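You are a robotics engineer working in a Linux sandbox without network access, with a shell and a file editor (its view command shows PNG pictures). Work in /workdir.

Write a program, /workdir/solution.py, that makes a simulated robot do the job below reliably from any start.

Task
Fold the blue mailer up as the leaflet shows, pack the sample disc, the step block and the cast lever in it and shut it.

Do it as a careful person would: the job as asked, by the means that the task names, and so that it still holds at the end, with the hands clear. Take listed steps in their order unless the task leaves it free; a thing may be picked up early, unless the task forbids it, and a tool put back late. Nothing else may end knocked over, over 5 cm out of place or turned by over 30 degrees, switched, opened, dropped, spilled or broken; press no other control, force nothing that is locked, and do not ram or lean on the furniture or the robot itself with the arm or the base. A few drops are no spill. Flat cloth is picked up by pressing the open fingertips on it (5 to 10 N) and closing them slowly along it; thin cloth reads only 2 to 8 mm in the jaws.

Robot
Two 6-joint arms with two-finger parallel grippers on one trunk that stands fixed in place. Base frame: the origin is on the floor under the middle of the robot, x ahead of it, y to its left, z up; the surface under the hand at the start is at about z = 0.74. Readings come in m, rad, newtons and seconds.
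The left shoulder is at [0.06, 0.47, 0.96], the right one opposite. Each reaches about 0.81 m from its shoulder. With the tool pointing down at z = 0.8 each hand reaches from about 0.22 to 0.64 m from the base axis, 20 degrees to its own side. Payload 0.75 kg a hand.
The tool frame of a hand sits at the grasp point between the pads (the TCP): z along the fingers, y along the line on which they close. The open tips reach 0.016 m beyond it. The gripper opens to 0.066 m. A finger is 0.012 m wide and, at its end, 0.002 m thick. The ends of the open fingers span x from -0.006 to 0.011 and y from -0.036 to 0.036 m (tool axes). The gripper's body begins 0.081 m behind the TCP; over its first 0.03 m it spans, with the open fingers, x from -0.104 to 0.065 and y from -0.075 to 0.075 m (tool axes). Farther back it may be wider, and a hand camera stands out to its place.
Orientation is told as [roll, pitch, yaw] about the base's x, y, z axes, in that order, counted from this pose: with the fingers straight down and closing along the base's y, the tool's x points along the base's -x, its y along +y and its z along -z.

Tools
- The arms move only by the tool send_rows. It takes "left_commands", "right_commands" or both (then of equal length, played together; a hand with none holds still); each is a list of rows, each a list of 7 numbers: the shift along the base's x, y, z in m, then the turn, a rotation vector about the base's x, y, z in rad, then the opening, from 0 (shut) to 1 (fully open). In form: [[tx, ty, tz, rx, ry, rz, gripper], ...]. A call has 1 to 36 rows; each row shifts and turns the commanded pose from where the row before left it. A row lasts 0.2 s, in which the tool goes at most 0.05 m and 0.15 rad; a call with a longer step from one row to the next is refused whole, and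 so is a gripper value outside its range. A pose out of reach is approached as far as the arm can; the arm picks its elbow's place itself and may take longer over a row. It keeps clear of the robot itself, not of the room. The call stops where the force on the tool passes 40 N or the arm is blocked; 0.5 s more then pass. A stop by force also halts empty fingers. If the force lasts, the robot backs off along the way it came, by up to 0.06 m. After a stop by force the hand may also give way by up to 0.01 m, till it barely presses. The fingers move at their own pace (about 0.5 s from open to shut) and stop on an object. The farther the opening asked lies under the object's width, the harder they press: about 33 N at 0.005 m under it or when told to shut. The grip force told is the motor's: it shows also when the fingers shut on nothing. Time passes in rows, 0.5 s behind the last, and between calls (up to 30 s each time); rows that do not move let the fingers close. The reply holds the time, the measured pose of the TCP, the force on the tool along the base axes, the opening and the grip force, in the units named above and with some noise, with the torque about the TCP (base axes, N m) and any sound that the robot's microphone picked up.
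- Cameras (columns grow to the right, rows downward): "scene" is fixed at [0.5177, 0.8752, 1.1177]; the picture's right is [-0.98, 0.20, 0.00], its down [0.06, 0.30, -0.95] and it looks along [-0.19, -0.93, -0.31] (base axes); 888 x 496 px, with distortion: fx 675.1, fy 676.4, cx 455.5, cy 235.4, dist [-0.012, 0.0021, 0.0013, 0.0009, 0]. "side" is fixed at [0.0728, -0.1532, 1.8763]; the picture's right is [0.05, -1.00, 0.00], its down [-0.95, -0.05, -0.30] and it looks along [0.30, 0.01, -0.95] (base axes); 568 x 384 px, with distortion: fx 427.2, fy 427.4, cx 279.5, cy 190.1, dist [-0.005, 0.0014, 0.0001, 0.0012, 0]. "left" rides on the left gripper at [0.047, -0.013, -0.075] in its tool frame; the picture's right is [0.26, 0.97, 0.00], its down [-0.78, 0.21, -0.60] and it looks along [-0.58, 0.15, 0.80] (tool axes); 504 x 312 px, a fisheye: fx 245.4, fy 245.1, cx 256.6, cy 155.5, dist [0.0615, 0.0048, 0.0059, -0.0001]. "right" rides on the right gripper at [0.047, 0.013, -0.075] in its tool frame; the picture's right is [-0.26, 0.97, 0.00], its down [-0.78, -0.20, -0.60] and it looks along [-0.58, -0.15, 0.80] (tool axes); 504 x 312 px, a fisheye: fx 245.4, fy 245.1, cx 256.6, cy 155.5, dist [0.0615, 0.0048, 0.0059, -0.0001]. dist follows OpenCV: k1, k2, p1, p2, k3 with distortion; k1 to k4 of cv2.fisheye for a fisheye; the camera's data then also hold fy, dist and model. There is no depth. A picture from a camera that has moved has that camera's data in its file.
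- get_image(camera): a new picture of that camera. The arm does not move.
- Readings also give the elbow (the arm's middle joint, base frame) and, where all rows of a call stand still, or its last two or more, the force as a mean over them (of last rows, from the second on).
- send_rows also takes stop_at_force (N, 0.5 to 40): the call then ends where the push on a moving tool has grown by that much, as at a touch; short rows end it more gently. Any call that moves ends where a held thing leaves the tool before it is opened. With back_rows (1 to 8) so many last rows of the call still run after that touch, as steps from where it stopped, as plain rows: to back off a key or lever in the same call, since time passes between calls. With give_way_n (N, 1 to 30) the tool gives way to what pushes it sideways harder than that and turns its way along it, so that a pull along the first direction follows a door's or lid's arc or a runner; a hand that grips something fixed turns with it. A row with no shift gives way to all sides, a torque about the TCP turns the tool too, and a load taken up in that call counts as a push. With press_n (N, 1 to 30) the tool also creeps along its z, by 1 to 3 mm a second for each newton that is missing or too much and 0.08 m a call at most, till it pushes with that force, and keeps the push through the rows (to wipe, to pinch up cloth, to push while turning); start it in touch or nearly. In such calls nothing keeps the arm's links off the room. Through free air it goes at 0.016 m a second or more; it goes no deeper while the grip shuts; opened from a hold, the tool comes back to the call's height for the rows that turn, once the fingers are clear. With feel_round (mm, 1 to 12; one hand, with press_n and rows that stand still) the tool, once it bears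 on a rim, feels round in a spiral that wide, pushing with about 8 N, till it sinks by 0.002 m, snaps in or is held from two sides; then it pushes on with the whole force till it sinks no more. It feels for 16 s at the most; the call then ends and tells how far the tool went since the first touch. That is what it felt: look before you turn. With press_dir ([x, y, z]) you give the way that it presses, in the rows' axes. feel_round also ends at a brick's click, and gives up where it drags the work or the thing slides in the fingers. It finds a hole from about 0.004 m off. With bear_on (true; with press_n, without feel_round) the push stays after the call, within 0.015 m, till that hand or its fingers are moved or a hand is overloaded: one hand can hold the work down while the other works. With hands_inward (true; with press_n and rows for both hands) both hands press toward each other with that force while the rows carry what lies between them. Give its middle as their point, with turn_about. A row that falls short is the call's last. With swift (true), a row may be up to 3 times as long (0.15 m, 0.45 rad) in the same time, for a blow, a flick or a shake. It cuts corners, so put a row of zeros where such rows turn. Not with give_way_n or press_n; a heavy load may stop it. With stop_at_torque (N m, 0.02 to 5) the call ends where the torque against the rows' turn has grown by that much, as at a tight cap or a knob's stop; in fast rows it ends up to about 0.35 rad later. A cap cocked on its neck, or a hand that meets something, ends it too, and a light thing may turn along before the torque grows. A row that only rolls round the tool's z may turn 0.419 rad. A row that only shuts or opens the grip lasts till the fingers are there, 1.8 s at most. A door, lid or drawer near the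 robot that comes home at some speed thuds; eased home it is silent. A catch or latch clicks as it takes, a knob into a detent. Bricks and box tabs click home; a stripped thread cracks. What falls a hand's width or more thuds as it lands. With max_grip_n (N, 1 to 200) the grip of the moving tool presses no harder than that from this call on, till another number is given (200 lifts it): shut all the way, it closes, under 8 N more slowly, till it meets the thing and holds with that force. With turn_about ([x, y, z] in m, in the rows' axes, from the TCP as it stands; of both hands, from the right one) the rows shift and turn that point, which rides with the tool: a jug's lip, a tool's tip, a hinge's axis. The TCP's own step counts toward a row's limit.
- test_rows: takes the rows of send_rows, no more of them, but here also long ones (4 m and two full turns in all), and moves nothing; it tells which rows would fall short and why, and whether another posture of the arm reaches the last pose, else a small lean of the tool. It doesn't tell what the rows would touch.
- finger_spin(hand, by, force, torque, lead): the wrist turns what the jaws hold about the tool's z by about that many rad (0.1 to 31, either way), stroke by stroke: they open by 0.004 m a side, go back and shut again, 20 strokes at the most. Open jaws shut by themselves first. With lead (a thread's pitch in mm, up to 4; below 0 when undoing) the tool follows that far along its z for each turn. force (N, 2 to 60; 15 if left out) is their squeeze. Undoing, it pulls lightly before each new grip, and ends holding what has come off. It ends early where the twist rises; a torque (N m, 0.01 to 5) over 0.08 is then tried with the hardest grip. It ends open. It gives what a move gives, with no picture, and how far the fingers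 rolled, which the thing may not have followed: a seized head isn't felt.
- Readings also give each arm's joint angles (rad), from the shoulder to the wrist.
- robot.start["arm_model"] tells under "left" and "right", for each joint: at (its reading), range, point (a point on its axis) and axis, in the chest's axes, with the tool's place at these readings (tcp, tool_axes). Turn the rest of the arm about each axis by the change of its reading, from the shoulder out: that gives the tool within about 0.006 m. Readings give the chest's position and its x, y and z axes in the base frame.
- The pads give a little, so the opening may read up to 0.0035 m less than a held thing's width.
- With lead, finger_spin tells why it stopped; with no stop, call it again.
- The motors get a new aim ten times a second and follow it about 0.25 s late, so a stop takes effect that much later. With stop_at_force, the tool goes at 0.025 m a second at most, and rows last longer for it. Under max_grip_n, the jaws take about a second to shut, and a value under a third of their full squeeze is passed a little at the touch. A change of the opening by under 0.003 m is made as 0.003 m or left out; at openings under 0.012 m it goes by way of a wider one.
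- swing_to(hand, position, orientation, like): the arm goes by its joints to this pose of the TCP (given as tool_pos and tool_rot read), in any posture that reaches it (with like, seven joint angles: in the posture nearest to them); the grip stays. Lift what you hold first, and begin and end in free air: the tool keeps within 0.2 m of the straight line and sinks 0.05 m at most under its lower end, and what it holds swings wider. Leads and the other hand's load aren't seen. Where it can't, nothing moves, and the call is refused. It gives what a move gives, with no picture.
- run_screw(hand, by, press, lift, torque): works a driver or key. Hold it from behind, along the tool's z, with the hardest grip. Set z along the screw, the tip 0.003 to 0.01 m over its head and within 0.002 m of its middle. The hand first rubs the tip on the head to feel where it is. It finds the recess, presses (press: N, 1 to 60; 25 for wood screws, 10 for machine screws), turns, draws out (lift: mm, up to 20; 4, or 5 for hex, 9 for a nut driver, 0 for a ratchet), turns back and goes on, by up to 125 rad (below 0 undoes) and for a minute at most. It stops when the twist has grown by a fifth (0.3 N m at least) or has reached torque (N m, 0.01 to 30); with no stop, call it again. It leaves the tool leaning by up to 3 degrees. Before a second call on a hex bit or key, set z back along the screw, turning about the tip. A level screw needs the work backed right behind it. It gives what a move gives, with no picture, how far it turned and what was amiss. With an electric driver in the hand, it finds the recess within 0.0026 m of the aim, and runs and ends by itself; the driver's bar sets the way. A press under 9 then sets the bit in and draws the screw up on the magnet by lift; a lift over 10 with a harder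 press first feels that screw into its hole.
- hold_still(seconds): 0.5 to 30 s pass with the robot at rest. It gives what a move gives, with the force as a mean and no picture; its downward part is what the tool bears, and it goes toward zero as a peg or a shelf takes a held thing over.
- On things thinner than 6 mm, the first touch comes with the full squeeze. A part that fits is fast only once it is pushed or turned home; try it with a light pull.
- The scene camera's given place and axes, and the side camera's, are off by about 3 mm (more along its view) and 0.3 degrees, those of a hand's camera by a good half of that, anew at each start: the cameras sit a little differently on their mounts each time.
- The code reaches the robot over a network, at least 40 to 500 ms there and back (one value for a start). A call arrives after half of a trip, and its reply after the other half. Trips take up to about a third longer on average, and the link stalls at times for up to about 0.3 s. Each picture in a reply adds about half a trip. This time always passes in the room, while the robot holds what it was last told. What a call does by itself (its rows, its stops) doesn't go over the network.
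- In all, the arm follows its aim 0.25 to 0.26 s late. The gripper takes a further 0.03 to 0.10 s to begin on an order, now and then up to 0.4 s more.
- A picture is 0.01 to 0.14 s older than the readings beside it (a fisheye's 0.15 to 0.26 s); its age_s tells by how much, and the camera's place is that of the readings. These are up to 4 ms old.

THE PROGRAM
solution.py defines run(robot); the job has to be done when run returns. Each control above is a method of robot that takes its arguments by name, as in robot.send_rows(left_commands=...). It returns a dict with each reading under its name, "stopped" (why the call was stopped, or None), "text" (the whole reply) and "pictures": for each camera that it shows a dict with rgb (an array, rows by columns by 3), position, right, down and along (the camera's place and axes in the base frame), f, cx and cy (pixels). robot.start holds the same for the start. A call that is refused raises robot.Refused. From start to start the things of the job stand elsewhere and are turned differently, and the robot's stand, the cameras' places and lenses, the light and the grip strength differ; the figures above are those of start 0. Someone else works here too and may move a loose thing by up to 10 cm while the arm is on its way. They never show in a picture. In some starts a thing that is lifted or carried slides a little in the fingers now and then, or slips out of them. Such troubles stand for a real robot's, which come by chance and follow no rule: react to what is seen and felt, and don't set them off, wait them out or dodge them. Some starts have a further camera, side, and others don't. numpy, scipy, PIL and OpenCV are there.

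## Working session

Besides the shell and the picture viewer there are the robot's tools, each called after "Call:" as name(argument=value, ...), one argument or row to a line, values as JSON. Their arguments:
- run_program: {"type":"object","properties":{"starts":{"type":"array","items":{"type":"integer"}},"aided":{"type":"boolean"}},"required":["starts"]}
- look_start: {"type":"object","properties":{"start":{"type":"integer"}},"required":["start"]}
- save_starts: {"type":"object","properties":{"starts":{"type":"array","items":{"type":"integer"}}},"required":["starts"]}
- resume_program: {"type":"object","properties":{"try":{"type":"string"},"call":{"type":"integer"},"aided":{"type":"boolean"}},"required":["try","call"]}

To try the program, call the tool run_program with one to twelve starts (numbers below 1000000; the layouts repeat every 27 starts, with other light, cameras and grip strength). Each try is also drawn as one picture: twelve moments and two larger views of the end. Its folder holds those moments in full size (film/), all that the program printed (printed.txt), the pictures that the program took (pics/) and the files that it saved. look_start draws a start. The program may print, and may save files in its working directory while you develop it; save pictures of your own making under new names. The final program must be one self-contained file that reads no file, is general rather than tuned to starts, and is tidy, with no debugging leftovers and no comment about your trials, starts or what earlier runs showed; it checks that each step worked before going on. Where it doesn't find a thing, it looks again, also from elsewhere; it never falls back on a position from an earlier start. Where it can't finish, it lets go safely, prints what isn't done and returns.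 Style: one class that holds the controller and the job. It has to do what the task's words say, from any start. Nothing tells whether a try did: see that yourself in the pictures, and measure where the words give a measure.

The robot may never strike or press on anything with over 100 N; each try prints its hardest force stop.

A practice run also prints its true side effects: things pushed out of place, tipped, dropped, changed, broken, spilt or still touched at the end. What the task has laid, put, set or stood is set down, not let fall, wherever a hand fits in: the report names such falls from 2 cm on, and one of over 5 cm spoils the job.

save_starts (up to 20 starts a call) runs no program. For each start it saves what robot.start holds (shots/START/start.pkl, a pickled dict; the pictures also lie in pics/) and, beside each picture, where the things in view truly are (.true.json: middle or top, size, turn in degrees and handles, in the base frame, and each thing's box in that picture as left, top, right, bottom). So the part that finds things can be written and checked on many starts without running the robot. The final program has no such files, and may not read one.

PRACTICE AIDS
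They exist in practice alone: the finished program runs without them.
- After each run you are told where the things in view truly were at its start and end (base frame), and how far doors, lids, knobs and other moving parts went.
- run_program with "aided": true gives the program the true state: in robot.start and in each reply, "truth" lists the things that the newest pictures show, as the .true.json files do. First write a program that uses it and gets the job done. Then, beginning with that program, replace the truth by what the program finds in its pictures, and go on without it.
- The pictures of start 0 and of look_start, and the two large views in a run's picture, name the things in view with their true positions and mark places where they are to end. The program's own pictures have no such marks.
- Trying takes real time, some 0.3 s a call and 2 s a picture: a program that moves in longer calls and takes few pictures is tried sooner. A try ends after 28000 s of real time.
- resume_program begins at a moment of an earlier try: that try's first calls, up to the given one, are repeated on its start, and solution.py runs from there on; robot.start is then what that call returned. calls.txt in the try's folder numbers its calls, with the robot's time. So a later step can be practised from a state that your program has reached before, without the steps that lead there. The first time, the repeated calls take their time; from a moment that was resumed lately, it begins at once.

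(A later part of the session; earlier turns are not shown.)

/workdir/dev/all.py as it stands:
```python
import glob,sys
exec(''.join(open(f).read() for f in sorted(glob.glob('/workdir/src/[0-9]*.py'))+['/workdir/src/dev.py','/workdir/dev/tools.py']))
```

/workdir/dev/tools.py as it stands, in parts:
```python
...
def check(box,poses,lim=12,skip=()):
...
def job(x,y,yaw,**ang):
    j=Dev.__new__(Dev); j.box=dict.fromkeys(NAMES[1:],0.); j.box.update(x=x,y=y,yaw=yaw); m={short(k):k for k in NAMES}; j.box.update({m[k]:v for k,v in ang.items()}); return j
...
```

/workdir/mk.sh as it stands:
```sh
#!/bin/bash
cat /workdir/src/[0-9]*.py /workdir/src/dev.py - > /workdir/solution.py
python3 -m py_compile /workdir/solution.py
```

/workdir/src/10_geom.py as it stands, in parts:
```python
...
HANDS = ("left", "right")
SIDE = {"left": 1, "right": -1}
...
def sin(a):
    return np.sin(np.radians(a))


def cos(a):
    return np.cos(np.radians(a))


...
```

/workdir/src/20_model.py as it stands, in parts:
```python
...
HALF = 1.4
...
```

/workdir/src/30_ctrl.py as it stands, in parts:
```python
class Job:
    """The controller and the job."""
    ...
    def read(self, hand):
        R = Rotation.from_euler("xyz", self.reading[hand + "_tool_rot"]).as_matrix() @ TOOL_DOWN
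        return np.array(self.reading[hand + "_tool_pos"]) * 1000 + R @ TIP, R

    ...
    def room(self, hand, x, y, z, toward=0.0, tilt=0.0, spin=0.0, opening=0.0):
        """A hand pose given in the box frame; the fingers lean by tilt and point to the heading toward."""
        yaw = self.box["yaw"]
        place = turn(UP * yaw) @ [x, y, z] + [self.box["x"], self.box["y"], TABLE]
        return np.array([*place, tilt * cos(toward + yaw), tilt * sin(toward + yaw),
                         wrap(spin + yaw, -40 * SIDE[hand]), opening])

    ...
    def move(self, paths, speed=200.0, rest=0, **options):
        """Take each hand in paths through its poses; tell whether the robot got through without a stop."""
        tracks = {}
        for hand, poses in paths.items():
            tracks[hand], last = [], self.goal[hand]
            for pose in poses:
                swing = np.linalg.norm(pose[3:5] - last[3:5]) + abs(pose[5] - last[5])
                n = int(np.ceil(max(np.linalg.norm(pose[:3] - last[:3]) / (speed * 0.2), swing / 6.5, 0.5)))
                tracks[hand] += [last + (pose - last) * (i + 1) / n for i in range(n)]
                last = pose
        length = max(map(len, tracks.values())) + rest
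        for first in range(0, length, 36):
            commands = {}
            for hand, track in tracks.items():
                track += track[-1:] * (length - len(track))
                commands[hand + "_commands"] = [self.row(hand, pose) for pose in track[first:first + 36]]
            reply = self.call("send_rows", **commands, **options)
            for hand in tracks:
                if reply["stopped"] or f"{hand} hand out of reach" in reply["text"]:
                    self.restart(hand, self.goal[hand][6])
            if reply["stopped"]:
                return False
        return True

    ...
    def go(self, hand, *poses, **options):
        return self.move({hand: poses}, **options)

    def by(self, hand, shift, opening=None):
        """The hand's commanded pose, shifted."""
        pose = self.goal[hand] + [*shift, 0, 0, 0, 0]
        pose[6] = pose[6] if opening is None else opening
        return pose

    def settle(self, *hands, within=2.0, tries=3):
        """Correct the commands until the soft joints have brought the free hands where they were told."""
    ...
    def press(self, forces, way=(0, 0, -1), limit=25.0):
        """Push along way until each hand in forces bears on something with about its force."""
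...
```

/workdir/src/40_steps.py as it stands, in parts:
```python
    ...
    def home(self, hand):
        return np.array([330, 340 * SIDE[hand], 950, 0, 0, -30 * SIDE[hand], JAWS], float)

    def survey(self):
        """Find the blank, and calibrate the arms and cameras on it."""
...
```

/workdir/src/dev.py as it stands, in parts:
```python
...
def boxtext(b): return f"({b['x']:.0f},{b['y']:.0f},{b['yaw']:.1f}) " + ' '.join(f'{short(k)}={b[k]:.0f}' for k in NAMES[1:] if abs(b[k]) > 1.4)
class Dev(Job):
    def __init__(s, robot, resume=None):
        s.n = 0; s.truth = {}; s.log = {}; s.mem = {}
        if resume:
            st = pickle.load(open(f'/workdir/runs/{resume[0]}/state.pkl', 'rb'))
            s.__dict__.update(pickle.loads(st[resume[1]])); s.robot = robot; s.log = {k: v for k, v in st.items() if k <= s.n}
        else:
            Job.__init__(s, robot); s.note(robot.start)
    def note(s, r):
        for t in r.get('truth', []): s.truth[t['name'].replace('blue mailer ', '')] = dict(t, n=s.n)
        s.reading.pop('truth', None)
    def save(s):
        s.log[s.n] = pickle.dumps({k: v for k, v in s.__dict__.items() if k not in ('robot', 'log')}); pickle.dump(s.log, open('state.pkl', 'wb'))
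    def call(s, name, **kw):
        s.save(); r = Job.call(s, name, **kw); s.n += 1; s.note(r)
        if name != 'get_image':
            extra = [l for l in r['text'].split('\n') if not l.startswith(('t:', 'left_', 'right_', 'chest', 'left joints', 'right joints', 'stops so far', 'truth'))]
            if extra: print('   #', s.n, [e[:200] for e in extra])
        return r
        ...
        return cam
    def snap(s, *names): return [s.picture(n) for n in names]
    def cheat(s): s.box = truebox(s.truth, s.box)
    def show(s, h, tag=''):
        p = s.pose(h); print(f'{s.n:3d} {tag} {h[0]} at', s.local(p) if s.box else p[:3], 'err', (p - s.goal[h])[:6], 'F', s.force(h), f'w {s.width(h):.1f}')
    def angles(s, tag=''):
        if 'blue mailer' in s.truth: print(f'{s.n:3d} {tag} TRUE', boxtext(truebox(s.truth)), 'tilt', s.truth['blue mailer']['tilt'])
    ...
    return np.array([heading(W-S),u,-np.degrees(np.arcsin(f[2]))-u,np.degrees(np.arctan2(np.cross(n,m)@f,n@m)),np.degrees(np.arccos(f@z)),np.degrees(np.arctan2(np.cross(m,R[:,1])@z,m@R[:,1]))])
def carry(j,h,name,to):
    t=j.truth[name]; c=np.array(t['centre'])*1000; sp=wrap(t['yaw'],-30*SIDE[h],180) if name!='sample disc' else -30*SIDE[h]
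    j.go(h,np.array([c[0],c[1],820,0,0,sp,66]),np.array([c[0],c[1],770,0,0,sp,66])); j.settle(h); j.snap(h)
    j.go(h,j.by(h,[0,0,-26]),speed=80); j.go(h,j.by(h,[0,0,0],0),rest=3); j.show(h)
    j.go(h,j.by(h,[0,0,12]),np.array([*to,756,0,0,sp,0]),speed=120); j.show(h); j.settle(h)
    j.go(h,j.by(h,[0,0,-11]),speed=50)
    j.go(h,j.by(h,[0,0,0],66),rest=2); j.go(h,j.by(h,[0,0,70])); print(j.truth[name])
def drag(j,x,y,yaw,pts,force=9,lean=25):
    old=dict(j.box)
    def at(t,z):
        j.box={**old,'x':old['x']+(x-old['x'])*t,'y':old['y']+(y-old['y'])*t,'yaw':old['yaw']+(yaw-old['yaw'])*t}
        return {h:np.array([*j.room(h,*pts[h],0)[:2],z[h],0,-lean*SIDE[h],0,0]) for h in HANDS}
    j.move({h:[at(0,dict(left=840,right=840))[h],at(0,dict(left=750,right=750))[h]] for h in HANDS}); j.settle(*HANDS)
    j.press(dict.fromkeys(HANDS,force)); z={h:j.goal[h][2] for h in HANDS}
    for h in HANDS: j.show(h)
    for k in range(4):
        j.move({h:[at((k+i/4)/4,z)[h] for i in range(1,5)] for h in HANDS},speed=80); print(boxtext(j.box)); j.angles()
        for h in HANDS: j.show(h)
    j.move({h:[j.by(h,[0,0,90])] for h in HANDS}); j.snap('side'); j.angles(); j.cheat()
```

```bash
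cd /workdir && cat runs/014_start20/printed.txt | cut -c1-200 | head -16
```

```text
 37  l at [255.6 211.7   7.3] err [-6.5  1.8  3.3  0.2 -0.2 -0.3] F [ 3.  -1.7  8.6] w 48.8
   # 38 ['stopped in row 6 (left hand): the held thing left the tool; the commanded pose is now the measured one']
 38  l at [241.9 302.9  17.8] err [0. 0. 0. 0. 0. 0.] F [ 0.2 -0.5  0.2] w 0.0
{'name': 'sample disc', 'centre': [0.589, 0.274, 0.748], 'size': [0.05, 0.05, 0.016], 'yaw': -76.0, 'tilt': 0, 'foot_top_z': [0.74, 0.756], 'n': 41}
 47  l at [125.8 228.3   4. ] err [ 0.6  0.7 -0.  -0.2 -0.4  0. ] F [0.7 0.2 5. ] w 29.2
 48  l at [260.2 281.   11.4] err [-2.6  0.8 -4.6 -0.8 -0.   0.5] F [-5.5  1.9  0.3] w 29.2
{'name': 'step block', 'centre': [0.603, 0.318, 0.748], 'size': [0.082, 0.03, 0.017], 'yaw': 101.0, 'tilt': 0, 'foot_top_z': [0.74, 0.757], 'n': 54}
 61  r at [  79.8 -274.     3. ] err [-0.6 -0.8 -1.  -0.3  0.2  0.1] F [-0.9 -1.   5.8] w 29.8
 62  r at [  66.2 -449.7   15.8] err [-1.6  0.4 -0.2 -0.4  0.6 -0. ] F [ 2.5  0.5 -2.2] w 29.8
{'name': 'cast lever', 'centre': [0.367, -0.402, 0.748], 'size': [0.072, 0.035, 0.017], 'yaw': -147.0, 'tilt': 0, 'foot_top_z': [0.74, 0.757], 'n': 65}
 77  l at [141.4  68.    1.7] err [ 1.3 -2.   7.3  0.3 -0.5  0. ] F [-5.6  4.   9.3] w 0.0
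 77  r at [ -8.2 -72.7   4.7] err [1.9 2.2 6.6 0.3 0.8 0. ] F [-2.3 -4.   9.9] w 0.0
(336,51,20.2) 
 78  TRUE (336,63,7.0)  tilt 0
 78  l at [143.1  65.3   2.5] err [ 4.5 -3.3  8.1  0.7 -0.9  0.6] F [ 3.9 -2.7  0.9] w 0.0
 78  r at [-19.1 -61.1   4.6] err [-13.3   9.9   6.5  -0.5   0.8   1.7] F [-6.2 -2.5  9.5] w 0.0
```

```bash
cd /workdir && python3 - <<'EOF'
p='src/30_ctrl.py'; s=open(p).read()
s=s.replace('''if reply["stopped"] or f"{hand} hand out of reach" in reply["text"]:''','''if reply["stopped"] or "press_n" in options or f"{hand} hand out of reach" in reply["text"]:''')
open(p,'w').write(s)
p='src/dev.py'; s=open(p).read()
s=s[:s.index("def drag(")]+'''def drag(j,x,y,yaw,pts,force=8,lean=10,speed=60):
    old=dict(j.box)
    def at(t,z):
        j.box={**old,'x':old['x']+(x-old['x'])*t,'y':old['y']+(y-old['y'])*t,'yaw':old['yaw']+(yaw-old['yaw'])*t}
        return {h:np.array([*j.room(h,*pts[h],0)[:2],z[h],0,-lean*SIDE[h],0,0]) for h in HANDS}
    j.move({h:[at(0,dict(left=840,right=840))[h],at(0,dict(left=750,right=750))[h]] for h in HANDS}); j.settle(*HANDS)
    j.press(dict.fromkeys(HANDS,force)); z={h:j.goal[h][2] for h in HANDS}
    for h in HANDS: j.show(h)
    j.move({h:[at(i/16,z)[h] for i in range(1,17)] for h in HANDS},speed=speed,press_n=force,press_dir=[0,0,-1]); print(boxtext(j.box)); j.angles()
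    for h in HANDS: j.show(h)
    j.move({h:[j.by(h,[0,0,90])] for h in HANDS}); j.snap('side'); j.angles(); j.cheat()
    for h in HANDS: j.show(h)
'''
open(p,'w').write(s)
EOF
grep -n . runs/014_start20/calls.txt | sed -n '38,45p;64,72p'
./mk.sh <<'EOF'
def run(robot):
    j=Dev(robot,('014_start20',68))
    carry(j,'left','step block',(600,430)); j.snap('side'); carry(j,'left','sample disc',(600,340)); j.go('left',j.home('left'))
    j.snap('side','scene'); j.cheat()
    drag(j,370,50,90,dict(left=(140,70),right=(-10,-75)))
    j.move({h:[j.home(h)] for h in HANDS}); j.snap('side','scene')
EOF
```

```text
38:38 67.8 s send_rows
39:39 68.9 s send_rows
40:40 70.6 s send_rows
41:41 71.8 s send_rows
42:42 72.0 s get_image
43:43 74.9 s send_rows
44:44 75.8 s send_rows
45:45 76.0 s get_image
64:64 102.6 s send_rows
65:65 103.7 s send_rows
66:66 105.2 s send_rows
67:67 105.5 s get_image
68:68 105.8 s get_image
69:69 109.2 s send_rows
70:70 110.1 s send_rows
71:71 111.0 s send_rows
72:72 111.9 s send_rows
```

Call:
resume_program(
  try="014_start20",
  call=68,
  aided=true,
)

```text
start 20: the program ran to its end; ended at 168 s after 45 calls; force stops 0; side effects: none; picture: runs/015_start20/film.png
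truly, at the start (base frame, m): blue mailer middle [0.325, 0.051, 0.741], turned -93.0 degrees; sample disc middle [0.596, 0.25, 0.748], turned -76.0 degrees; blue mailer inside top [0.329, 0.051, 0.743], turned -93.0 degrees; step block middle [0.46, 0.274, 0.748], turned 102.0 degrees; cast lever middle [0.391, -0.224, 0.748], turned -147.0 degrees; blue mailer left inner wall middle [0.335, 0.259, 0.741], turned to 0.0 degrees (shut 90.0, open 0.0); blue mailer left wall top middle [0.333, 0.221, 0.741], turned to 0.0 degrees (shut 90.0, open 0.0); blue mailer left back ear middle [0.425, 0.168, 0.741], turned to 0.0 degrees (shut 90.0, open 0.0); blue mailer left outer wall middle [0.331, 0.184, 0.741], turned to 0.0 degrees (shut 90.0, open 0.0); blue mailer left lid wing middle [0.521, 0.154, 0.741], turned to 0.0 degrees (shut 90.0, open 0.0); blue mailer right outer wall middle [0.318, -0.082, 0.741], turned to 0.0 degrees (shut 90.0, open 0.0); blue mailer right front ear middle [0.224, -0.067, 0.741], turned to -0.0 degrees (shut 90.0, open 0.0); blue mailer right wall top middle [0.316, -0.12, 0.741], turned to 0.0 degrees (shut 90.0, open 0.0); blue mailer right inner wall middle [0.314, -0.157, 0.741], turned to 0.0 degrees (shut 90.0, open 0.0); blue mailer left front ear middle [0.236, 0.178, 0.741], turned to -0.0 degrees (shut 90.0, open 0.0); blue mailer right back ear middle [0.413, -0.076, 0.741], turned to 0.0 degrees (shut 90.0, open 0.0)
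truly, at the end (base frame, m): blue mailer middle [0.347, 0.065, 0.742], turned -59.0 degrees; sample disc middle [0.598, 0.34, 0.748], turned -75.0 degrees; blue mailer inside top [0.35, 0.067, 0.743], turned -59.0 degrees; step block middle [0.426, 0.305, 0.748], turned 52.0 degrees; cast lever middle [0.369, -0.403, 0.748], turned -148.0 degrees; blue mailer left inner wall middle [0.24, 0.243, 0.742], turned to 0.0 degrees (shut 90.0, open 0.0); blue mailer left back ear middle [0.365, 0.218, 0.742], turned to 0.2 degrees (shut 90.0, open 0.0); blue mailer left wall top middle [0.259, 0.211, 0.742], turned to -0.0 degrees (shut 90.0, open 0.0); blue mailer left lid wing middle [0.453, 0.259, 0.742], turned to 0.4 degrees (shut 90.0, open 0.0); blue mailer left outer wall middle [0.279, 0.179, 0.742], turned to 0.0 degrees (shut 90.0, open 0.0); blue mailer left front ear middle [0.203, 0.121, 0.742], turned to 0.1 degrees (shut 90.0, open 0.0); blue mailer back wall middle [0.43, 0.114, 0.742], turned to -0.0 degrees (shut 90.0, open 0.0); blue mailer right front ear middle [0.328, -0.089, 0.742], turned to 0.0 degrees (shut 90.0, open 0.0); blue mailer lid middle [0.511, 0.162, 0.742], turned to 0.0 degrees (shut 90.0, open 0.0); blue mailer right inner wall middle [0.453, -0.114, 0.742], turned to 0.0 degrees (shut 90.0, open 0.0); blue mailer right wall top middle [0.434, -0.082, 0.741], turned to 0.0 degrees (shut 90.0, open 0.0)
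truly, parts that move: blue mailer left inner wall turns from 90 (shut) to 0 (open) degrees: 0 at the start, 0 to 0 on the way, 0 at the end; blue mailer left wall top turns from 90 (shut) to 0 (open) degrees: 0 at the start, 0 to 0 on the way, -0 at the end; blue mailer left back ear turns from 90 (shut) to 0 (open) degrees: 0 at the start, 0 to 0.2 on the way, 0.2 at the end; blue mailer left outer wall turns from 90 (shut) to 0 (open) degrees: 0 at the start, 0 to 0 on the way, 0 at the end; blue mailer left lid wing turns from 90 (shut) to 0 (open) degrees: 0 at the start, 0 to 0.4 on the way, 0.4 at the end; blue mailer right outer wall turns from 90 (shut) to 0 (open) degrees: 0 at the start, 0 to 0 on the way, -0 at the end; blue mailer right front ear turns from 90 (shut) to 0 (open) degrees: -0 at the start, -0 to -0 on the way, 0 at the end; blue mailer right wall top turns from 90 (shut) to 0 (open) degrees: 0 at the start, 0 to 0 on the way, 0 at the end
 75  l at [259.9 289.9   6.9] err [-3.3  8.9  2.9  0.5  0.6 -0.7] F [-3.9  0.6  0.7] w 0.0
 76  l at [249.7 401.5  17.4] err [-4.7  8.9  1.4  0.2  0.2 -0.1] F [ 5.8 -0.5 -1.6] w 0.0
{'name': 'step block', 'centre': [0.46, 0.274, 0.748], 'size': [0.082, 0.03, 0.017], 'yaw': 102.0, 'tilt': 0, 'foot_top_z': [0.74, 0.757], 'n': 82}
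 89  l at [199.3 366.1   6.6] err [ 0.1 -0.8  2.6  0.1 -0.1 -0.2] F [ 1.4 -0.6  4.9] w 48.8
 90  l at [256.7 300.8  16.7] err [-3.  -2.   0.7 -0.2  0.1 -0.1] F [-4.   1.7  0.4] w 47.8
{'name': 'sample disc', 'centre': [0.598, 0.34, 0.748], 'size': [0.05, 0.05, 0.016], 'yaw': -75.0, 'tilt': 0, 'foot_top_z': [0.74, 0.756], 'n': 94}
107  l at [141.6  68.4   1.6] err [ 1.5 -1.7  6.3  0.4 -0.6 -0.3] F [-1.6  0.9  7.4] w 0.0
107  r at [ -5.4 -81.7   4.5] err [ 4.2 -6.9  8.8  0.2 -0.4  0.5] F [-3.4 -5.5  7.3] w 0.0
   # 108 ['right hand out of reach, approached as far as the arm can: row 15 (row 15: joint 2 at its end (1 is at the shoulder); short by 0.002 m and 0.0 rad)']
(370,50,90.0) 
108  TRUE (349,65,30.0)  tilt 0
108  l at [141.7 -52.9   1.9] err [0. 0. 0. 0. 0. 0.] F [ 6.5 -3.   8.1] w 0.0
108  r at [-27.  -72.7   4.4] err [0. 0. 0. 0. 0. 0.] F [-3.1 -4.9  4.8] w 0.0
110  TRUE (347,65,31.0)  tilt 0
110  l at [117.9  77.6  77.5] err [-14.8   0.5 -14.4  -2.2   1.5  -1.3] F [ 0.2  0.6 -2. ] w 0.0
110  r at [ 59.5 -85.8  80.1] err [ -0.5  -0.9 -14.3  -0.6  -1.1  -0.1] F [-2.1 -1.1  0.6] w 0.0
```

```bash
cd /workdir && python3 - <<'EOF'
p='src/dev.py'; s=open(p).read()
s=s.replace("""s.robot = robot; s.log = {k: v for k, v in st.items() if k <= s.n}
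""","""s.robot = robot; s.log = {k: v for k, v in st.items() if k <= s.n}
            old = {h: s.read(h)[0] for h in HANDS}; s.reading.update({k: v for k, v in robot.start.items() if k != 'pictures'}); s.note(robot.start)
            print('resumed; hands differ by', *[s.read(h)[0] - old[h] for h in HANDS])
            if resume[2:]:
                for h in HANDS: s.goal[h], s.sent[h], s.lead[h] = resume[2][h]
""")
# state n must hold what was sent up to call n only
s=s.replace("s.save(); r = Job.call(s, name, **kw); s.n += 1; s.note(r)","r = Job.call(s, name, **kw); s.n += 1; s.note(r); s.save()")
s=s.replace("""            if resume[2:]:
                for h in HANDS: s.goal[h], s.sent[h], s.lead[h] = resume[2][h]
""","")
s=s.replace("    def snap(s","    def move(s, *a, **k):\n        r = Job.move(s, *a, **k); s.save(); return r\n    def mark(s, tag):\n        s.save(); print('==== MARK', tag, s.n, 't', s.reading['t'])\n    def snap(s")
s=s.replace("def carry(j,h,name,to):\n","def carry(j,h,name,to):\n    for _ in range(3):\n        j.snap('side'); c=np.array(j.truth[name]['centre'])*1000\n        if np.hypot(*(c[:2]-to))<20: return\n        carry1(j,h,name,to); j.go(h,j.home(h))\ndef carry1(j,h,name,to):\n")
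open(p,'w').write(s)
EOF
./mk.sh <<'EOF'
def run(robot):
    j=Dev(robot); j.survey()
    carry(j,'left','sample disc',(560,430)); carry(j,'left','step block',(620,340)); carry(j,'right','cast lever',(370,-400))
    j.snap('side','scene'); j.cheat(); j.mark('parked')
    drag(j,370,50,90,dict(left=(140,70),right=(-10,-75)))
    j.move({h:[j.home(h)] for h in HANDS}); j.snap('side','scene'); j.mark('dragged')
EOF
```

```text
(no output)
```

Call:
run_program(
  starts=[20],
  aided=true,
)

```text
start 20: the program ran to its end; ended at 133 s after 90 calls; force stops 0; side effects: none; picture: runs/016_start20/film.png
truly, at the start (base frame, m): blue mailer middle [0.325, 0.051, 0.741], turned -93.0 degrees; sample disc middle [0.596, 0.25, 0.748], turned -76.0 degrees; blue mailer inside top [0.329, 0.051, 0.743], turned -93.0 degrees; step block middle [0.46, 0.274, 0.748], turned 102.0 degrees; cast lever middle [0.391, -0.224, 0.748], turned -147.0 degrees; blue mailer left inner wall middle [0.335, 0.259, 0.741], turned to 0.0 degrees (shut 90.0, open 0.0); blue mailer left wall top middle [0.333, 0.221, 0.741], turned to 0.0 degrees (shut 90.0, open 0.0); blue mailer left back ear middle [0.425, 0.168, 0.741], turned to 0.0 degrees (shut 90.0, open 0.0); blue mailer left outer wall middle [0.331, 0.184, 0.741], turned to 0.0 degrees (shut 90.0, open 0.0); blue mailer left lid wing middle [0.521, 0.154, 0.741], turned to 0.0 degrees (shut 90.0, open 0.0); blue mailer right outer wall middle [0.318, -0.082, 0.741], turned to 0.0 degrees (shut 90.0, open 0.0); blue mailer right front ear middle [0.224, -0.067, 0.741], turned to -0.0 degrees (shut 90.0, open 0.0); blue mailer right wall top middle [0.316, -0.12, 0.741], turned to 0.0 degrees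 (shut 90.0, open 0.0); blue mailer right inner wall middle [0.314, -0.157, 0.741], turned to 0.0 degrees (shut 90.0, open 0.0); blue mailer left front ear middle [0.236, 0.178, 0.741], turned to -0.0 degrees (shut 90.0, open 0.0); blue mailer right back ear middle [0.413, -0.076, 0.741], turned to 0.0 degrees (shut 90.0, open 0.0)
truly, at the end (base frame, m): blue mailer middle [0.351, 0.064, 0.741], turned -60.0 degrees; sample disc middle [0.563, 0.426, 0.748], turned -76.0 degrees; blue mailer inside top [0.354, 0.066, 0.743], turned -60.0 degrees; step block middle [0.626, 0.34, 0.748], turned 100.0 degrees; cast lever middle [0.367, -0.402, 0.748], turned -148.0 degrees; blue mailer left inner wall middle [0.248, 0.245, 0.742], turned to 0.0 degrees (shut 90.0, open 0.0); blue mailer left back ear middle [0.373, 0.218, 0.742], turned to 0.4 degrees (shut 90.0, open 0.0); blue mailer left wall top middle [0.266, 0.213, 0.742], turned to -0.0 degrees (shut 90.0, open 0.0); blue mailer left outer wall middle [0.285, 0.18, 0.742], turned to 0.0 degrees (shut 90.0, open 0.0); blue mailer left lid wing middle [0.461, 0.257, 0.742], turned to 0.2 degrees (shut 90.0, open 0.0); blue mailer left front ear middle [0.208, 0.124, 0.742], turned to 0.1 degrees (shut 90.0, open 0.0); blue mailer back wall middle [0.434, 0.112, 0.742], turned to 0.0 degrees (shut 90.0, open 0.0); blue mailer right front ear middle [0.329, -0.089, 0.742], turned to 0.0 degrees (shut 90.0, open 0.0); blue mailer right inner wall middle [0.453, -0.117, 0.742], turned to 0.0 degrees (shut 90.0, open 0.0); blue mailer lid middle [0.516, 0.158, 0.742], turned to -0.0 degrees (shut 90.0, open 0.0); blue mailer right wall top middle [0.435, -0.084, 0.742], turned to 0.0 degrees (shut 90.0, open 0.0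)
truly, parts that move: blue mailer left inner wall turns from 90 (shut) to 0 (open) degrees: 0 at the start, 0 to 0 on the way, 0 at the end; blue mailer left wall top turns from 90 (shut) to 0 (open) degrees: 0 at the start, 0 to 0 on the way, -0 at the end; blue mailer left back ear turns from 90 (shut) to 0 (open) degrees: 0 at the start, 0 to 0.4 on the way, 0.4 at the end; blue mailer left outer wall turns from 90 (shut) to 0 (open) degrees: 0 at the start, 0 to 0 on the way, 0 at the end; blue mailer left lid wing turns from 90 (shut) to 0 (open) degrees: 0 at the start, 0 to 0.2 on the way, 0.2 at the end; blue mailer right outer wall turns from 90 (shut) to 0 (open) degrees: 0 at the start, 0 to 0 on the way, 0 at the end; blue mailer right front ear turns from 90 (shut) to 0 (open) degrees: -0 at the start, -0 to -0 on the way, 0 at the end; blue mailer right wall top turns from 90 (shut) to 0 (open) degrees: 0 at the start, 0 to 0 on the way, 0 at the end
 37  l at [261.9 210.1   3.3] err [-0.3 -0.2 -0.7  0.1  0.  -0. ] F [-5.4  2.8  4.3] w 48.8
 38  l at [216.3 387.4  11.4] err [-1.3 -1.  -4.6 -0.2  0.   0.1] F [ 5.4 -0.3 -2. ] w 48.8
{'name': 'sample disc', 'centre': [0.563, 0.426, 0.748], 'size': [0.05, 0.05, 0.016], 'yaw': -76.0, 'tilt': 0, 'foot_top_z': [0.74, 0.756], 'n': 43}
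 52  l at [126.5 227.2   5.5] err [ 1.3 -0.6  1.5 -0.1 -0.3  0.3] F [ 0.5 -1.7  5.3] w 29.2
 53  l at [280.4 301.2  11.2] err [-1.4 -0.2 -4.8 -0.9 -0.2  0.5] F [-5.6  0.6 -0.5] w 29.2
{'name': 'step block', 'centre': [0.626, 0.34, 0.748], 'size': [0.082, 0.03, 0.017], 'yaw': 100.0, 'tilt': 0, 'foot_top_z': [0.74, 0.757], 'n': 59}
 67  r at [  80.8 -272.7    4. ] err [ 0.3  0.3  0.  -0.   0.2  0. ] F [ 0.4 -0.9  3.3] w 30.0
 68  r at [  66.5 -450.    16.7] err [-1.6 -0.1  0.7 -0.6  0.7 -0. ] F [ 2.8  1.1 -3. ] w 30.0
{'name': 'cast lever', 'centre': [0.367, -0.402, 0.748], 'size': [0.072, 0.035, 0.017], 'yaw': -148.0, 'tilt': 0, 'foot_top_z': [0.74, 0.757], 'n': 71}
==== MARK parked 75 t 111.5
 84  l at [142.1  70.1   1.4] err [ 2.1 -0.   8.8 -0.   0.1 -0.1] F [-4.3  3.9  8. ] w 0.0
 84  r at [ -8.1 -72.    4.5] err [ 2.1  2.9  6.5  0.4  0.6 -0.1] F [-1.  -3.2  7.4] w 0.0
   # 85 ['right hand out of reach, approached as far as the arm can: row 15 (row 15: joint 2 at its end (1 is at the shoulder); short by 0.005 m and 0.0 rad)']
(370,50,90.0) 
 85  TRUE (353,65,29.0)  tilt 0
 85  l at [142.3 -56.    1.7] err [0. 0. 0. 0. 0. 0.] F [ 7.7 -1.8  8.9] w 0.0
 85  r at [-19.4 -66.7   4.3] err [0. 0. 0. 0. 0. 0.] F [-2.7 -2.5  5.7] w 0.0
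 87  TRUE (351,64,30.0)  tilt 0
 87  l at [114.5  80.3  77.1] err [-16.   -1.5 -14.6  -2.    1.8  -1.2] F [ 0.   0.  -1.6] w 0.0
 87  r at [ 53.7 -74.9  62.3] err [ -1.7  -4.6 -32.   -1.2  -2.   -0.5] F [ 2.5  3.  -1.5] w 0.0
==== MARK dragged 90 t 132.2
```

```bash
cd /workdir && sed -i 's/0,-lean\*SIDE\[h\],0,0\]) for h in HANDS}/lean*.5,-lean*SIDE[h],-60*SIDE[h],0]) for h in HANDS}/' src/dev.py && ./mk.sh <<'EOF'
def run(robot):
    j=Dev(robot,('016_start20',75)); j.snap('side'); j.cheat()
    drag(j,370,50,90,dict(left=(100,128),right=(-97,-128)),lean=18)
    j.move({h:[j.home(h)] for h in HANDS}); j.snap('side','scene'); j.mark('dragged')
EOF
```

```text
(no output)
```

Call:
resume_program(
  try="016_start20",
  call=75,
  aided=true,
)

```text
start 20: the program ran to its end; ended at 140 s after 20 calls; force stops 0; side effects: none; picture: runs/017_start20/film.png
truly, at the start (base frame, m): blue mailer middle [0.325, 0.051, 0.741], turned -93.0 degrees; sample disc middle [0.596, 0.25, 0.748], turned -76.0 degrees; blue mailer inside top [0.329, 0.051, 0.743], turned -93.0 degrees; step block middle [0.46, 0.274, 0.748], turned 102.0 degrees; cast lever middle [0.391, -0.224, 0.748], turned -147.0 degrees; blue mailer left inner wall middle [0.335, 0.259, 0.741], turned to 0.0 degrees (shut 90.0, open 0.0); blue mailer left wall top middle [0.333, 0.221, 0.741], turned to 0.0 degrees (shut 90.0, open 0.0); blue mailer left back ear middle [0.425, 0.168, 0.741], turned to 0.0 degrees (shut 90.0, open 0.0); blue mailer left outer wall middle [0.331, 0.184, 0.741], turned to 0.0 degrees (shut 90.0, open 0.0); blue mailer left lid wing middle [0.521, 0.154, 0.741], turned to 0.0 degrees (shut 90.0, open 0.0); blue mailer right outer wall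 middle [0.318, -0.082, 0.741], turned to 0.0 degrees (shut 90.0, open 0.0); blue mailer right front ear middle [0.224, -0.067, 0.741], turned to -0.0 degrees (shut 90.0, open 0.0); blue mailer right wall top middle [0.316, -0.12, 0.741], turned to 0.0 degrees (shut 90.0, open 0.0); blue mailer right inner wall middle [0.314, -0.157, 0.741], turned to 0.0 degrees (shut 90.0, open 0.0); blue mailer left front ear middle [0.236, 0.178, 0.741], turned to -0.0 degrees (shut 90.0, open 0.0); blue mailer right back ear middle [0.413, -0.076, 0.741], turned to 0.0 degrees (shut 90.0, open 0.0)
truly, at the end (base frame, m): blue mailer middle [0.341, 0.026, 0.742], turned -25.0 degrees; sample disc middle [0.563, 0.426, 0.748], turned -76.0 degrees; blue mailer inside top [0.342, 0.03, 0.743], turned -25.0 degrees; step block middle [0.626, 0.34, 0.748], turned 100.0 degrees; cast lever middle [0.367, -0.402, 0.748], turned -148.0 degrees; blue mailer left lid wing middle [0.32, 0.247, 0.742], turned to 0.1 degrees (shut 90.0, open 0.0); blue mailer tuck flap middle [0.46, 0.28, 0.742], turned to 0.0 degrees (shut 90.0, open 0.0); blue mailer lid middle [0.422, 0.198, 0.742], turned to 0.0 degrees (shut 90.0, open 0.0); blue mailer left back ear middle [0.27, 0.164, 0.742], turned to 0.0 degrees (shut 90.0, open 0.0); blue mailer back wall middle [0.382, 0.113, 0.742], turned to -0.0 degrees (shut 90.0, open 0.0); blue mailer right front ear middle [0.411, -0.112, 0.742], turned to 0.0 degrees (shut 90.0, open 0.0); blue mailer left outer wall middle [0.22, 0.083, 0.742], turned to 0.0 degrees (shut 90.0, open 0.0); blue mailer left wall top middle [0.186, 0.099, 0.742], turned to -0.0 degrees (shut 90.0, open 0.0); blue mailer right lid wing middle [0.524, 0.151, 0.742], turned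 to 0.0 degrees (shut 90.0, open 0.0); blue mailer left inner wall middle [0.152, 0.115, 0.742], turned to -0.0 degrees (shut 90.0, open 0.0); blue mailer front wall middle [0.3, -0.06, 0.742], turned to 0.0 degrees (shut 90.0, open 0.0)
truly, parts that move: blue mailer left inner wall turns from 90 (shut) to 0 (open) degrees: 0 at the start, 0 to 0 on the way, -0 at the end; blue mailer left wall top turns from 90 (shut) to 0 (open) degrees: 0 at the start, 0 to 0 on the way, -0 at the end; blue mailer left back ear turns from 90 (shut) to 0 (open) degrees: 0 at the start, 0 to 0 on the way, 0 at the end; blue mailer left outer wall turns from 90 (shut) to 0 (open) degrees: 0 at the start, 0 to 0 on the way, 0 at the end; blue mailer left lid wing turns from 90 (shut) to 0 (open) degrees: 0 at the start, 0 to 0.1 on the way, 0.1 at the end; blue mailer right outer wall turns from 90 (shut) to 0 (open) degrees: 0 at the start, 0 to 0 on the way, 0 at the end; blue mailer right front ear turns from 90 (shut) to 0 (open) degrees: -0 at the start, -0 to -0 on the way, 0 at the end; blue mailer right wall top turns from 90 (shut) to 0 (open) degrees: 0 at the start, -0.3 to 0 on the way, -0.3 at the end
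resumed; hands differ by [ 0.1 -0.2  0.4] [0.3 0.1 0.8]
   # 77 ["right hand out of reach, approached as far as the arm can: row 10 (row 10: the arm would meet the robot's body; short by 0.005 m and 0.0 rad)"]
   # 83 ["right hand out of reach, approached as far as the arm can: row 1 (row 1: the arm would meet the robot's body; short by 0.003 m and 0.0 rad)"]
   # 84 ["right hand out of reach, approached as far as the arm can: row 1 (row 1: the arm would meet the robot's body; short by 0.008 m and 0.017 rad)"]
   # 85 ["right hand out of reach, approached as far as the arm can: row 1 (row 1: the arm would meet the robot's body; short by 0.008 m and 0.017 rad)"]
   # 86 ["right hand out of reach, approached as far as the arm can: row 1 (row 1: the arm would meet the robot's body; short by 0.009 m and 0.017 rad)"]
   # 87 ["right hand out of reach, approached as far as the arm can: row 1 (row 1: the arm would meet the robot's body; short by 0.008 m and 0.017 rad)"]
   # 88 ["right hand out of reach, approached as far as the arm can: row 1 (row 1: the arm would meet the robot's body; short by 0.008 m and 0.017 rad)"]
   # 89 ["right hand out of reach, approached as far as the arm can: row 1 (row 1: the arm would meet the robot's body; short by 0.008 m and 0.017 rad)"]
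 89  l at [102.7 126.1   3.2] err [ 2.6 -2.   7.1  0.2 -0.3 -0. ] F [-4.8  3.5 10.2] w 0.0
 89  r at [ -97.6 -135.    37.2] err [0. 0. 0. 0. 0. 0.] F [ 0.2 -0.2  1.9] w 0.0
(370,50,90.0) 
 90  TRUE (342,26,65.0)  tilt 0
 90  l at [105.9 112.9   3.6] err [0. 0. 0. 0. 0. 0.] F [4.7 6.2 8.2] w 0.0
 90  r at [ -99.3 -129.4    5.5] err [0. 0. 0. 0. 0. 0.] F [-4.4 -4.8  8.7] w 0.0
 92  TRUE (341,26,65.0)  tilt 0
 92  l at [ 72.6 141.   86.6] err [-13.2  -4.5  -7.   -1.    0.5  -2.6] F [ 0.4 -0.3 -2.2] w 0.0
 92  r at [  -2.5 -172.2   73. ] err [ -3.4   0.3 -22.6  -1.5  -1.2  -0. ] F [ 0.7  0.9 -1.9] w 0.0
==== MARK dragged 95 t 138.9
```

```bash
cd /workdir && cat >> src/dev.py <<'EOF'
def flap(j,h,hinge,out,r,a,tilt,spin,opening=0.,up=0.):
    """fingertip at radius r, angle a about a hinge lying on the table; out = heading of the flat flap"""
    d=r*cos(a)+up*sin(a); z=HALF+r*sin(a)-up*cos(a)
    if opening: d-=(opening/2+1)*cos(tilt); z+=(opening/2+1)*sin(tilt)
    return j.room(h,hinge[0]+d*cos(out),hinge[1]+d*sin(out),z,out+180,tilt,spin,opening)
def hold(j,h,x,y,toward,tilt,spin,force=12,opening=0):
    p=j.room(h,x,y,12,toward,tilt,spin,opening); j.go(h,p+[0,0,90,0,0,0,0],p); j.settle(h); j.go(h,j.by(h,[0,0,-9]),speed=50); j.press({h:force}); j.show(h,'hold')
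def pick(j,h,hinge,out,r,spin,over=7,top=50,verbose=True):
    at=lambda r,a,up=0:flap(j,h,hinge,out,r,a,55,spin,66,up)
    p=at(r+9,0,-7); j.go(h,p+[0,0,60,0,0,0,0],p); j.settle(h); j.go(h,j.by(h,[0,0,-7]),speed=50); j.press({h:4}); j.show(h,'table'); j.snap(h); j.cheat()
    z=j.goal[h][2]; p=at(r-over,0); p[2]=z; j.go(h,p,speed=40); j.show(h,'butt'); j.angles()
    for seg in ((5,10),(15,20,25),(30,40,top)):
        j.go(h,*[at(r-over,a) for a in seg],speed=50); j.show(h,'lift'); j.angles()
    j.go(h,at(r+20,top-5),at(r+25,10)); j.snap(h); j.angles('rest'); j.cheat()
EOF
python3 - <<'EOF'
exec(open('/workdir/dev/all.py').read())
j=job(370,50,90); L=j.room('left',35,0,3,180,35,-90)
for a in (0,30,60,90,120,150,175):
    j.box['front']=a
    print(a,check(j.box,dict(left=L,right=flap(j,'right',(-61.5,30),180,52,max(a,8),50,-90,0,3)),skip=('base',)))
print(check(j.box,dict(right=flap(j,'right',(-61.5,30),180,75,0,55,-90,66))))
j.box['front']=90; 
for a in (0,30,60,75,90,105,120,150,170):
    j.box['back']=a; j.box['lid']=15 if a<140 else -20
    print(a,check(j.box,dict(left=flap(j,'left',(61.5,0),0,52,max(a,8),50,-90,0,3),**(dict(right=j.room('right',-5,0,3,0,25,-90)) if a<130 else {})),skip=('base',)))
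print(check(None,dict(left=flap(j,'left',(250.4,0),0,70,0,55,-90,66))))
EOF
./mk.sh <<'EOF'
def run(robot):
    j=Dev(robot,('017_start20',95)); j.snap('side'); j.cheat()
    drag(j,370,50,90,dict(left=(100,128),right=(-97,-128)),lean=18)
    j.move({h:[j.home(h)] for h in HANDS}); j.snap('side','scene'); j.cheat(); j.mark('dragged')
    hold(j,'left',35,0,180,35,-90)
    h='right'; H=(-61.5,30)
    pick(j,h,H,180,69.2,-90); j.mark('picked')
    at=lambda r,a:flap(j,h,H,180,r,a,50,-90,0,3)
    j.go(h,at(95,5),at(52,10)); j.show(h); j.angles()
    for top in (90,135,155,165,172,180):
        j.go(h,*[at(52,a) for a in np.arange(20 if top==90 else 80,top,12)],at(52,top),speed=100); j.show(h); j.angles('max')
        j.go(h,*[at(52,a) for a in np.arange(top,75,-15)],at(54,60 if top>100 else 30),speed=100); j.snap('side'); j.angles('rest')
    j.mark('front')
EOF
```

```text
0 [l R410 u49 r-67 p29 r18] f+1/table:2 f-1/table:3 [r R380 u51 r105 p37 r-55] f+1/front:3 f+1/table:6 f-1/front:2 f-1/table:5 rail/table:7
30 [l R410 u49 r-67 p29 r18] f+1/table:2 f-1/table:3 [r R380 u48 r102 p36 r-51] f+1/front:-4 f-1/front:-1
60 [l R410 u49 r-67 p29 r18] f+1/table:2 f-1/table:3 [r R390 u46 r97 p34 r-44] f+1/front:-1 f-1/front:2
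90 [l R410 u49 r-67 p29 r18] f+1/table:2 f-1/table:3 [r R407 u47 r94 p33 r-37] f+1/front:1 f-1/front:2
120 [l R410 u49 r-67 p29 r18] f+1/table:2 f-1/table:3 [r R426 u50 r93 p31 r-34] f+1/front:1 f-1/front:2
150 [l R410 u49 r-67 p29 r18] f+1/table:2 f-1/table:3 [r R443 u54 r94 p30 r-33] f+1/front:2 f-1/front:1
175 [l R410 u49 r-67 p29 r18] f+1/table:2 f-1/table:3 [r R452 u58 r97 p29 r-36] f+1/front:2 f+1/table:9 f-1/front:1 f-1/table:8 rail/table:10
[r R369 u49 r108 p42 r-59] f-1/table:1
0 [l R352 u49 r-94 p44 r60] f+1/back:2 f+1/lid:6 f+1/table:5 f-1/back:3 f-1/table:6 rail/lid:-22 rail/tuck:1 rail/table:7 [r R528 u63 r23 p40 r38] f+1/table:3 f-1/front:-4 f-1/table:2 rail/front:7
30 [l R351 u45 r-91 p44 r56] f+1/back:-1 f+1/lid:-1 f-1/back:-4 f-1/lid:-3 rail/lid:-44 motor/lid:-21 motor/tuck:-14 wrist/tuck:-25 d405/lid:-18 d405/tuck:-11 d405/RW:-18 fish/lid:-8 fore/tuck:-3 [r R528 u63 r23 p40 r38] f+1/table:3 f-1/front:-4 f-1/table:2 rail/front:7
60 [l R356 u43 r-90 p43 r50] f+1/back:2 f+1/lid:8 f-1/back:-1 f-1/lid:-1 rail/lid:-12 rail/tuck:0 [r R528 u63 r23 p40 r38] f+1/table:3 f-1/front:-4 f-1/table:2 rail/front:7
75 [l R362 u42 r-89 p42 r48] f+1/back:2 f+1/lid:12 f-1/back:0 f-1/lid:4 [r R528 u63 r23 p40 r38] f+1/table:3 f-1/front:-4 f-1/table:2 rail/front:7
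90 [l R368 u42 r-89 p41 r46] f+1/back:2 f-1/back:1 f-1/lid:8 [r R528 u63 r23 p40 r38] f+1/table:3 f-1/front:-4 f-1/table:2 rail/front:7
105 [l R375 u43 r-90 p40 r44] f+1/back:2 f-1/back:1 f-1/lid:12 [r R528 u63 r23 p40 r38] f+1/table:3 f-1/front:-4 f-1/table:2 rail/front:7 rail/lid:-13
120 [l R383 u45 r-91 p39 r44] f+1/back:2 f-1/back:1 [r R528 u63 r23 p40 r38] f+1/lid:7 f+1/table:3 f-1/front:-4 f-1/table:2 rail/front:7 rail/lid:-49 motor/lid:-17 motor/tuck:0 wrist/lid:-1 wrist/tuck:-45 d405/lid:-11 d405/tuck:3 d405/RW:-10 fish/lid:0 fore/tuck:-16
150 [l R396 u49 r-94 p38 r45] f+1/back:1 f-1/back:2
170 [l R403 u52 r-96 p37 r47] f+1/back:1 f-1/back:2
[l R326 u45 r-67 p61 r67] f+1/table:1
```

Call:
resume_program(
  try="017_start20",
  call=95,
  aided=true,
)

```text
start 20: the program ran to its end; ended at 216 s after 55 calls; force stops 0; side effects: labbox is still touched; picture: runs/018_start20/film.png
truly, at the start (base frame, m): blue mailer middle [0.325, 0.051, 0.741], turned -93.0 degrees; sample disc middle [0.596, 0.25, 0.748], turned -76.0 degrees; blue mailer inside top [0.329, 0.051, 0.743], turned -93.0 degrees; step block middle [0.46, 0.274, 0.748], turned 102.0 degrees; cast lever middle [0.391, -0.224, 0.748], turned -147.0 degrees; blue mailer left inner wall middle [0.335, 0.259, 0.741], turned to 0.0 degrees (shut 90.0, open 0.0); blue mailer left wall top middle [0.333, 0.221, 0.741], turned to 0.0 degrees (shut 90.0, open 0.0); blue mailer left back ear middle [0.425, 0.168, 0.741], turned to 0.0 degrees (shut 90.0, open 0.0); blue mailer left outer wall middle [0.331, 0.184, 0.741], turned to 0.0 degrees (shut 90.0, open 0.0); blue mailer left lid wing middle [0.521, 0.154, 0.741], turned to 0.0 degrees (shut 90.0, open 0.0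); blue mailer right outer wall middle [0.318, -0.082, 0.741], turned to 0.0 degrees (shut 90.0, open 0.0); blue mailer right front ear middle [0.224, -0.067, 0.741], turned to -0.0 degrees (shut 90.0, open 0.0); blue mailer right wall top middle [0.316, -0.12, 0.741], turned to 0.0 degrees (shut 90.0, open 0.0); blue mailer right inner wall middle [0.314, -0.157, 0.741], turned to 0.0 degrees (shut 90.0, open 0.0); blue mailer left front ear middle [0.236, 0.178, 0.741], turned to -0.0 degrees (shut 90.0, open 0.0); blue mailer right back ear middle [0.413, -0.076, 0.741], turned to 0.0 degrees (shut 90.0, open 0.0)
truly, at the end (base frame, m): blue mailer middle [0.381, 0.039, 0.741], turned -5.0 degrees; sample disc middle [0.563, 0.426, 0.748], turned -76.0 degrees; blue mailer inside top [0.382, 0.043, 0.743], turned -5.0 degrees; step block middle [0.626, 0.34, 0.748], turned 100.0 degrees; cast lever middle [0.367, -0.402, 0.748], turned -148.0 degrees; blue mailer back wall middle [0.39, 0.134, 0.741], turned to 0.0 degrees (shut 90.0, open 0.0); blue mailer front wall middle [0.373, -0.057, 0.742], turned to 0.0 degrees (shut 90.0, open 0.0); blue mailer left front ear middle [0.251, -0.045, 0.742], turned to 0.1 degrees (shut 90.0, open 0.0); blue mailer right back ear middle [0.512, 0.122, 0.742], turned to 0.0 degrees (shut 90.0, open 0.0); blue mailer right outer wall middle [0.514, 0.027, 0.742], turned to 0.0 degrees (shut 90.0, open 0.0); blue mailer left back ear middle [0.268, 0.144, 0.742], turned to 0.0 degrees (shut 90.0, open 0.0); blue mailer left outer wall middle [0.249, 0.05, 0.741], turned to 0.0 degrees (shut 90.0, open 0.0); blue mailer lid middle [0.398, 0.228, 0.742], turned to -0.0 degrees (shut 90.0, open 0.0); blue mailer right front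 ear middle [0.495, -0.067, 0.742], turned to 0.0 degrees (shut 90.0, open 0.0); blue mailer right wall top middle [0.552, 0.024, 0.742], turned to -0.3 degrees (shut 90.0, open 0.0); blue mailer left wall top middle [0.211, 0.054, 0.742], turned to -0.0 degrees (shut 90.0, open 0.0)
truly, parts that move: blue mailer left inner wall turns from 90 (shut) to 0 (open) degrees: 0 at the start, 0 to 0 on the way, 0 at the end; blue mailer left wall top turns from 90 (shut) to 0 (open) degrees: 0 at the start, 0 to 0 on the way, -0 at the end; blue mailer left back ear turns from 90 (shut) to 0 (open) degrees: 0 at the start, -0.1 to 0 on the way, 0 at the end; blue mailer left outer wall turns from 90 (shut) to 0 (open) degrees: 0 at the start, 0 to 0 on the way, 0 at the end; blue mailer left lid wing turns from 90 (shut) to 0 (open) degrees: 0 at the start, 0 to 0.1 on the way, 0.1 at the end; blue mailer right outer wall turns from 90 (shut) to 0 (open) degrees: 0 at the start, 0 to 0 on the way, 0 at the end; blue mailer right front ear turns from 90 (shut) to 0 (open) degrees: -0 at the start, -0 to -0 on the way, 0 at the end; blue mailer right wall top turns from 90 (shut) to 0 (open) degrees: 0 at the start, -0.3 to 0 on the way, -0.3 at the end
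 0.1] F [-2.3  4.5  6.9] w 0.0
104  r at [ -95.  -133.4    5.4] err [ 5.7 -0.4  6.5  1.   0.6 -0.6] F [-3.2 -2.6  8.3] w 0.0
(370,50,90.0) 
105  TRUE (379,43,85.0)  tilt 0
105  l at [106.4 112.7   3.5] err [0. 0. 0. 0. 0. 0.] F [ 3.4  7.4 11.6] w 0.0
105  r at [-102.6 -135.8    5.4] err [0. 0. 0. 0. 0. 0.] F [-4.9 -4.7  8.3] w 0.0
107  TRUE (378,43,85.0)  tilt 0
107  l at [ 95.9 145.5  86.9] err [-15.9  -5.2  -6.6  -1.6   0.4  -2.6] F [ 0.5  0.8 -3.1] w 0.0
107  r at [ -83.  -126.5   75. ] err [ -9.    2.  -20.4  -1.4  -1.4   0.3] F [ 1.2  1.1 -2.1] w 0.0
==== MARK dragged 110 t 157.7
119 hold l at [31.9 -3.6  2.2] err [ 3.3 -3.4 10.5  0.7 -1.4  0.1] F [-7.2  8.9 19.1] w 0.0
124 table r at [-120.4   28.4   29.9] err [ 1.5 -0.4  2.2  0.5  0.2 -0.4] F [-2.  -3.6  6. ] w 65.6
126 butt r at [-110.    24.8   29.9] err [ 4.6 -6.2  2.1  0.8 -0.  -1.4] F [ -6.1 -12.5  12.4] w 65.2
126  TRUE (380,39,85.0)  tilt 0
127 lift r at [-109.    25.3   34.3] err [ 4.2 -6.1 -5.8  0.6 -0.8 -0.8] F [ 3.2 -1.8 -5.1] w 66.0
127  TRUE (380,39,85.0) front=4 tilt 0
128 lift r at [-99.8  29.9  53.8] err [-0.1 -1.4 -1.8  0.3 -0.3 -0.2] F [-0.1 -1.2 -1.4] w 65.8
128  TRUE (381,39,85.0)  tilt 0
129 lift r at [-83.   28.2  73. ] err [ 1.7 -1.2 -3.9  0.1 -0.3 -0.3] F [-0.7 -0.1 -2.8] w 65.8
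129  TRUE (381,39,85.0)  tilt 0
131 rest TRUE (381,39,85.0)  tilt 0
==== MARK picked 131 t 183.9
132  r at [-113.    30.8    8.5] err [-0.7  0.3  1.   0.4 -0.1  0.1] F [-1.7 -2.1  1.1] w 0.0
132  TRUE (381,39,85.0)  tilt 0
133  r at [-64.9  29.6  52.8] err [ 0.4 -0.5 -0.6  0.3 -0.3 -0.1] F [-1.8 -1.7  0.4] w 0.0
133 max TRUE (381,39,85.0)  tilt 0
135 rest TRUE (381,39,85.0)  tilt 0
136  r at [-28.6  30.1  38.8] err [-0.3 -1.7 -1.5  0.4 -0.4  0. ] F [-2.2 -2.7  1.4] w 0.0
136 max TRUE (381,39,85.0)  tilt 0
138 rest TRUE (381,39,85.0)  tilt 0
139  r at [-17.1  28.5  24. ] err [ 1.3 -1.6 -2.1  0.4 -0.3 -0.2] F [-0.6 -2.2  1.3] w 0.0
139 max TRUE (381,39,85.0)  tilt 0
141 rest TRUE (381,39,85.0)  tilt 0
142  r at [-12.8  29.8  16.1] err [ 0.1 -0.8 -1.6  0.3 -0.3 -0.1] F [-1.1 -2.2  2.2] w 0.0
142 max TRUE (381,39,85.0)  tilt 0
144 rest TRUE (381,39,85.0)  tilt 0
145  r at [-12.6  28.9   9.1] err [ 0.9 -2.2 -2.5  0.4 -0.4 -0.1] F [-2.1 -1.3  1.2] w 0.0
145 max TRUE (381,39,85.0)  tilt 0
147 rest TRUE (381,39,85.0)  tilt 0
148  r at [-9.4 29.4  5.4] err [ 0.6  0.   1.   0.4 -0.  -0. ] F [-1.1 -1.9  4.2] w 0.0
148 max TRUE (381,39,85.0)  tilt 0
150 rest TRUE (381,39,85.0)  tilt 0
==== MARK front 150 t 215.2
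```

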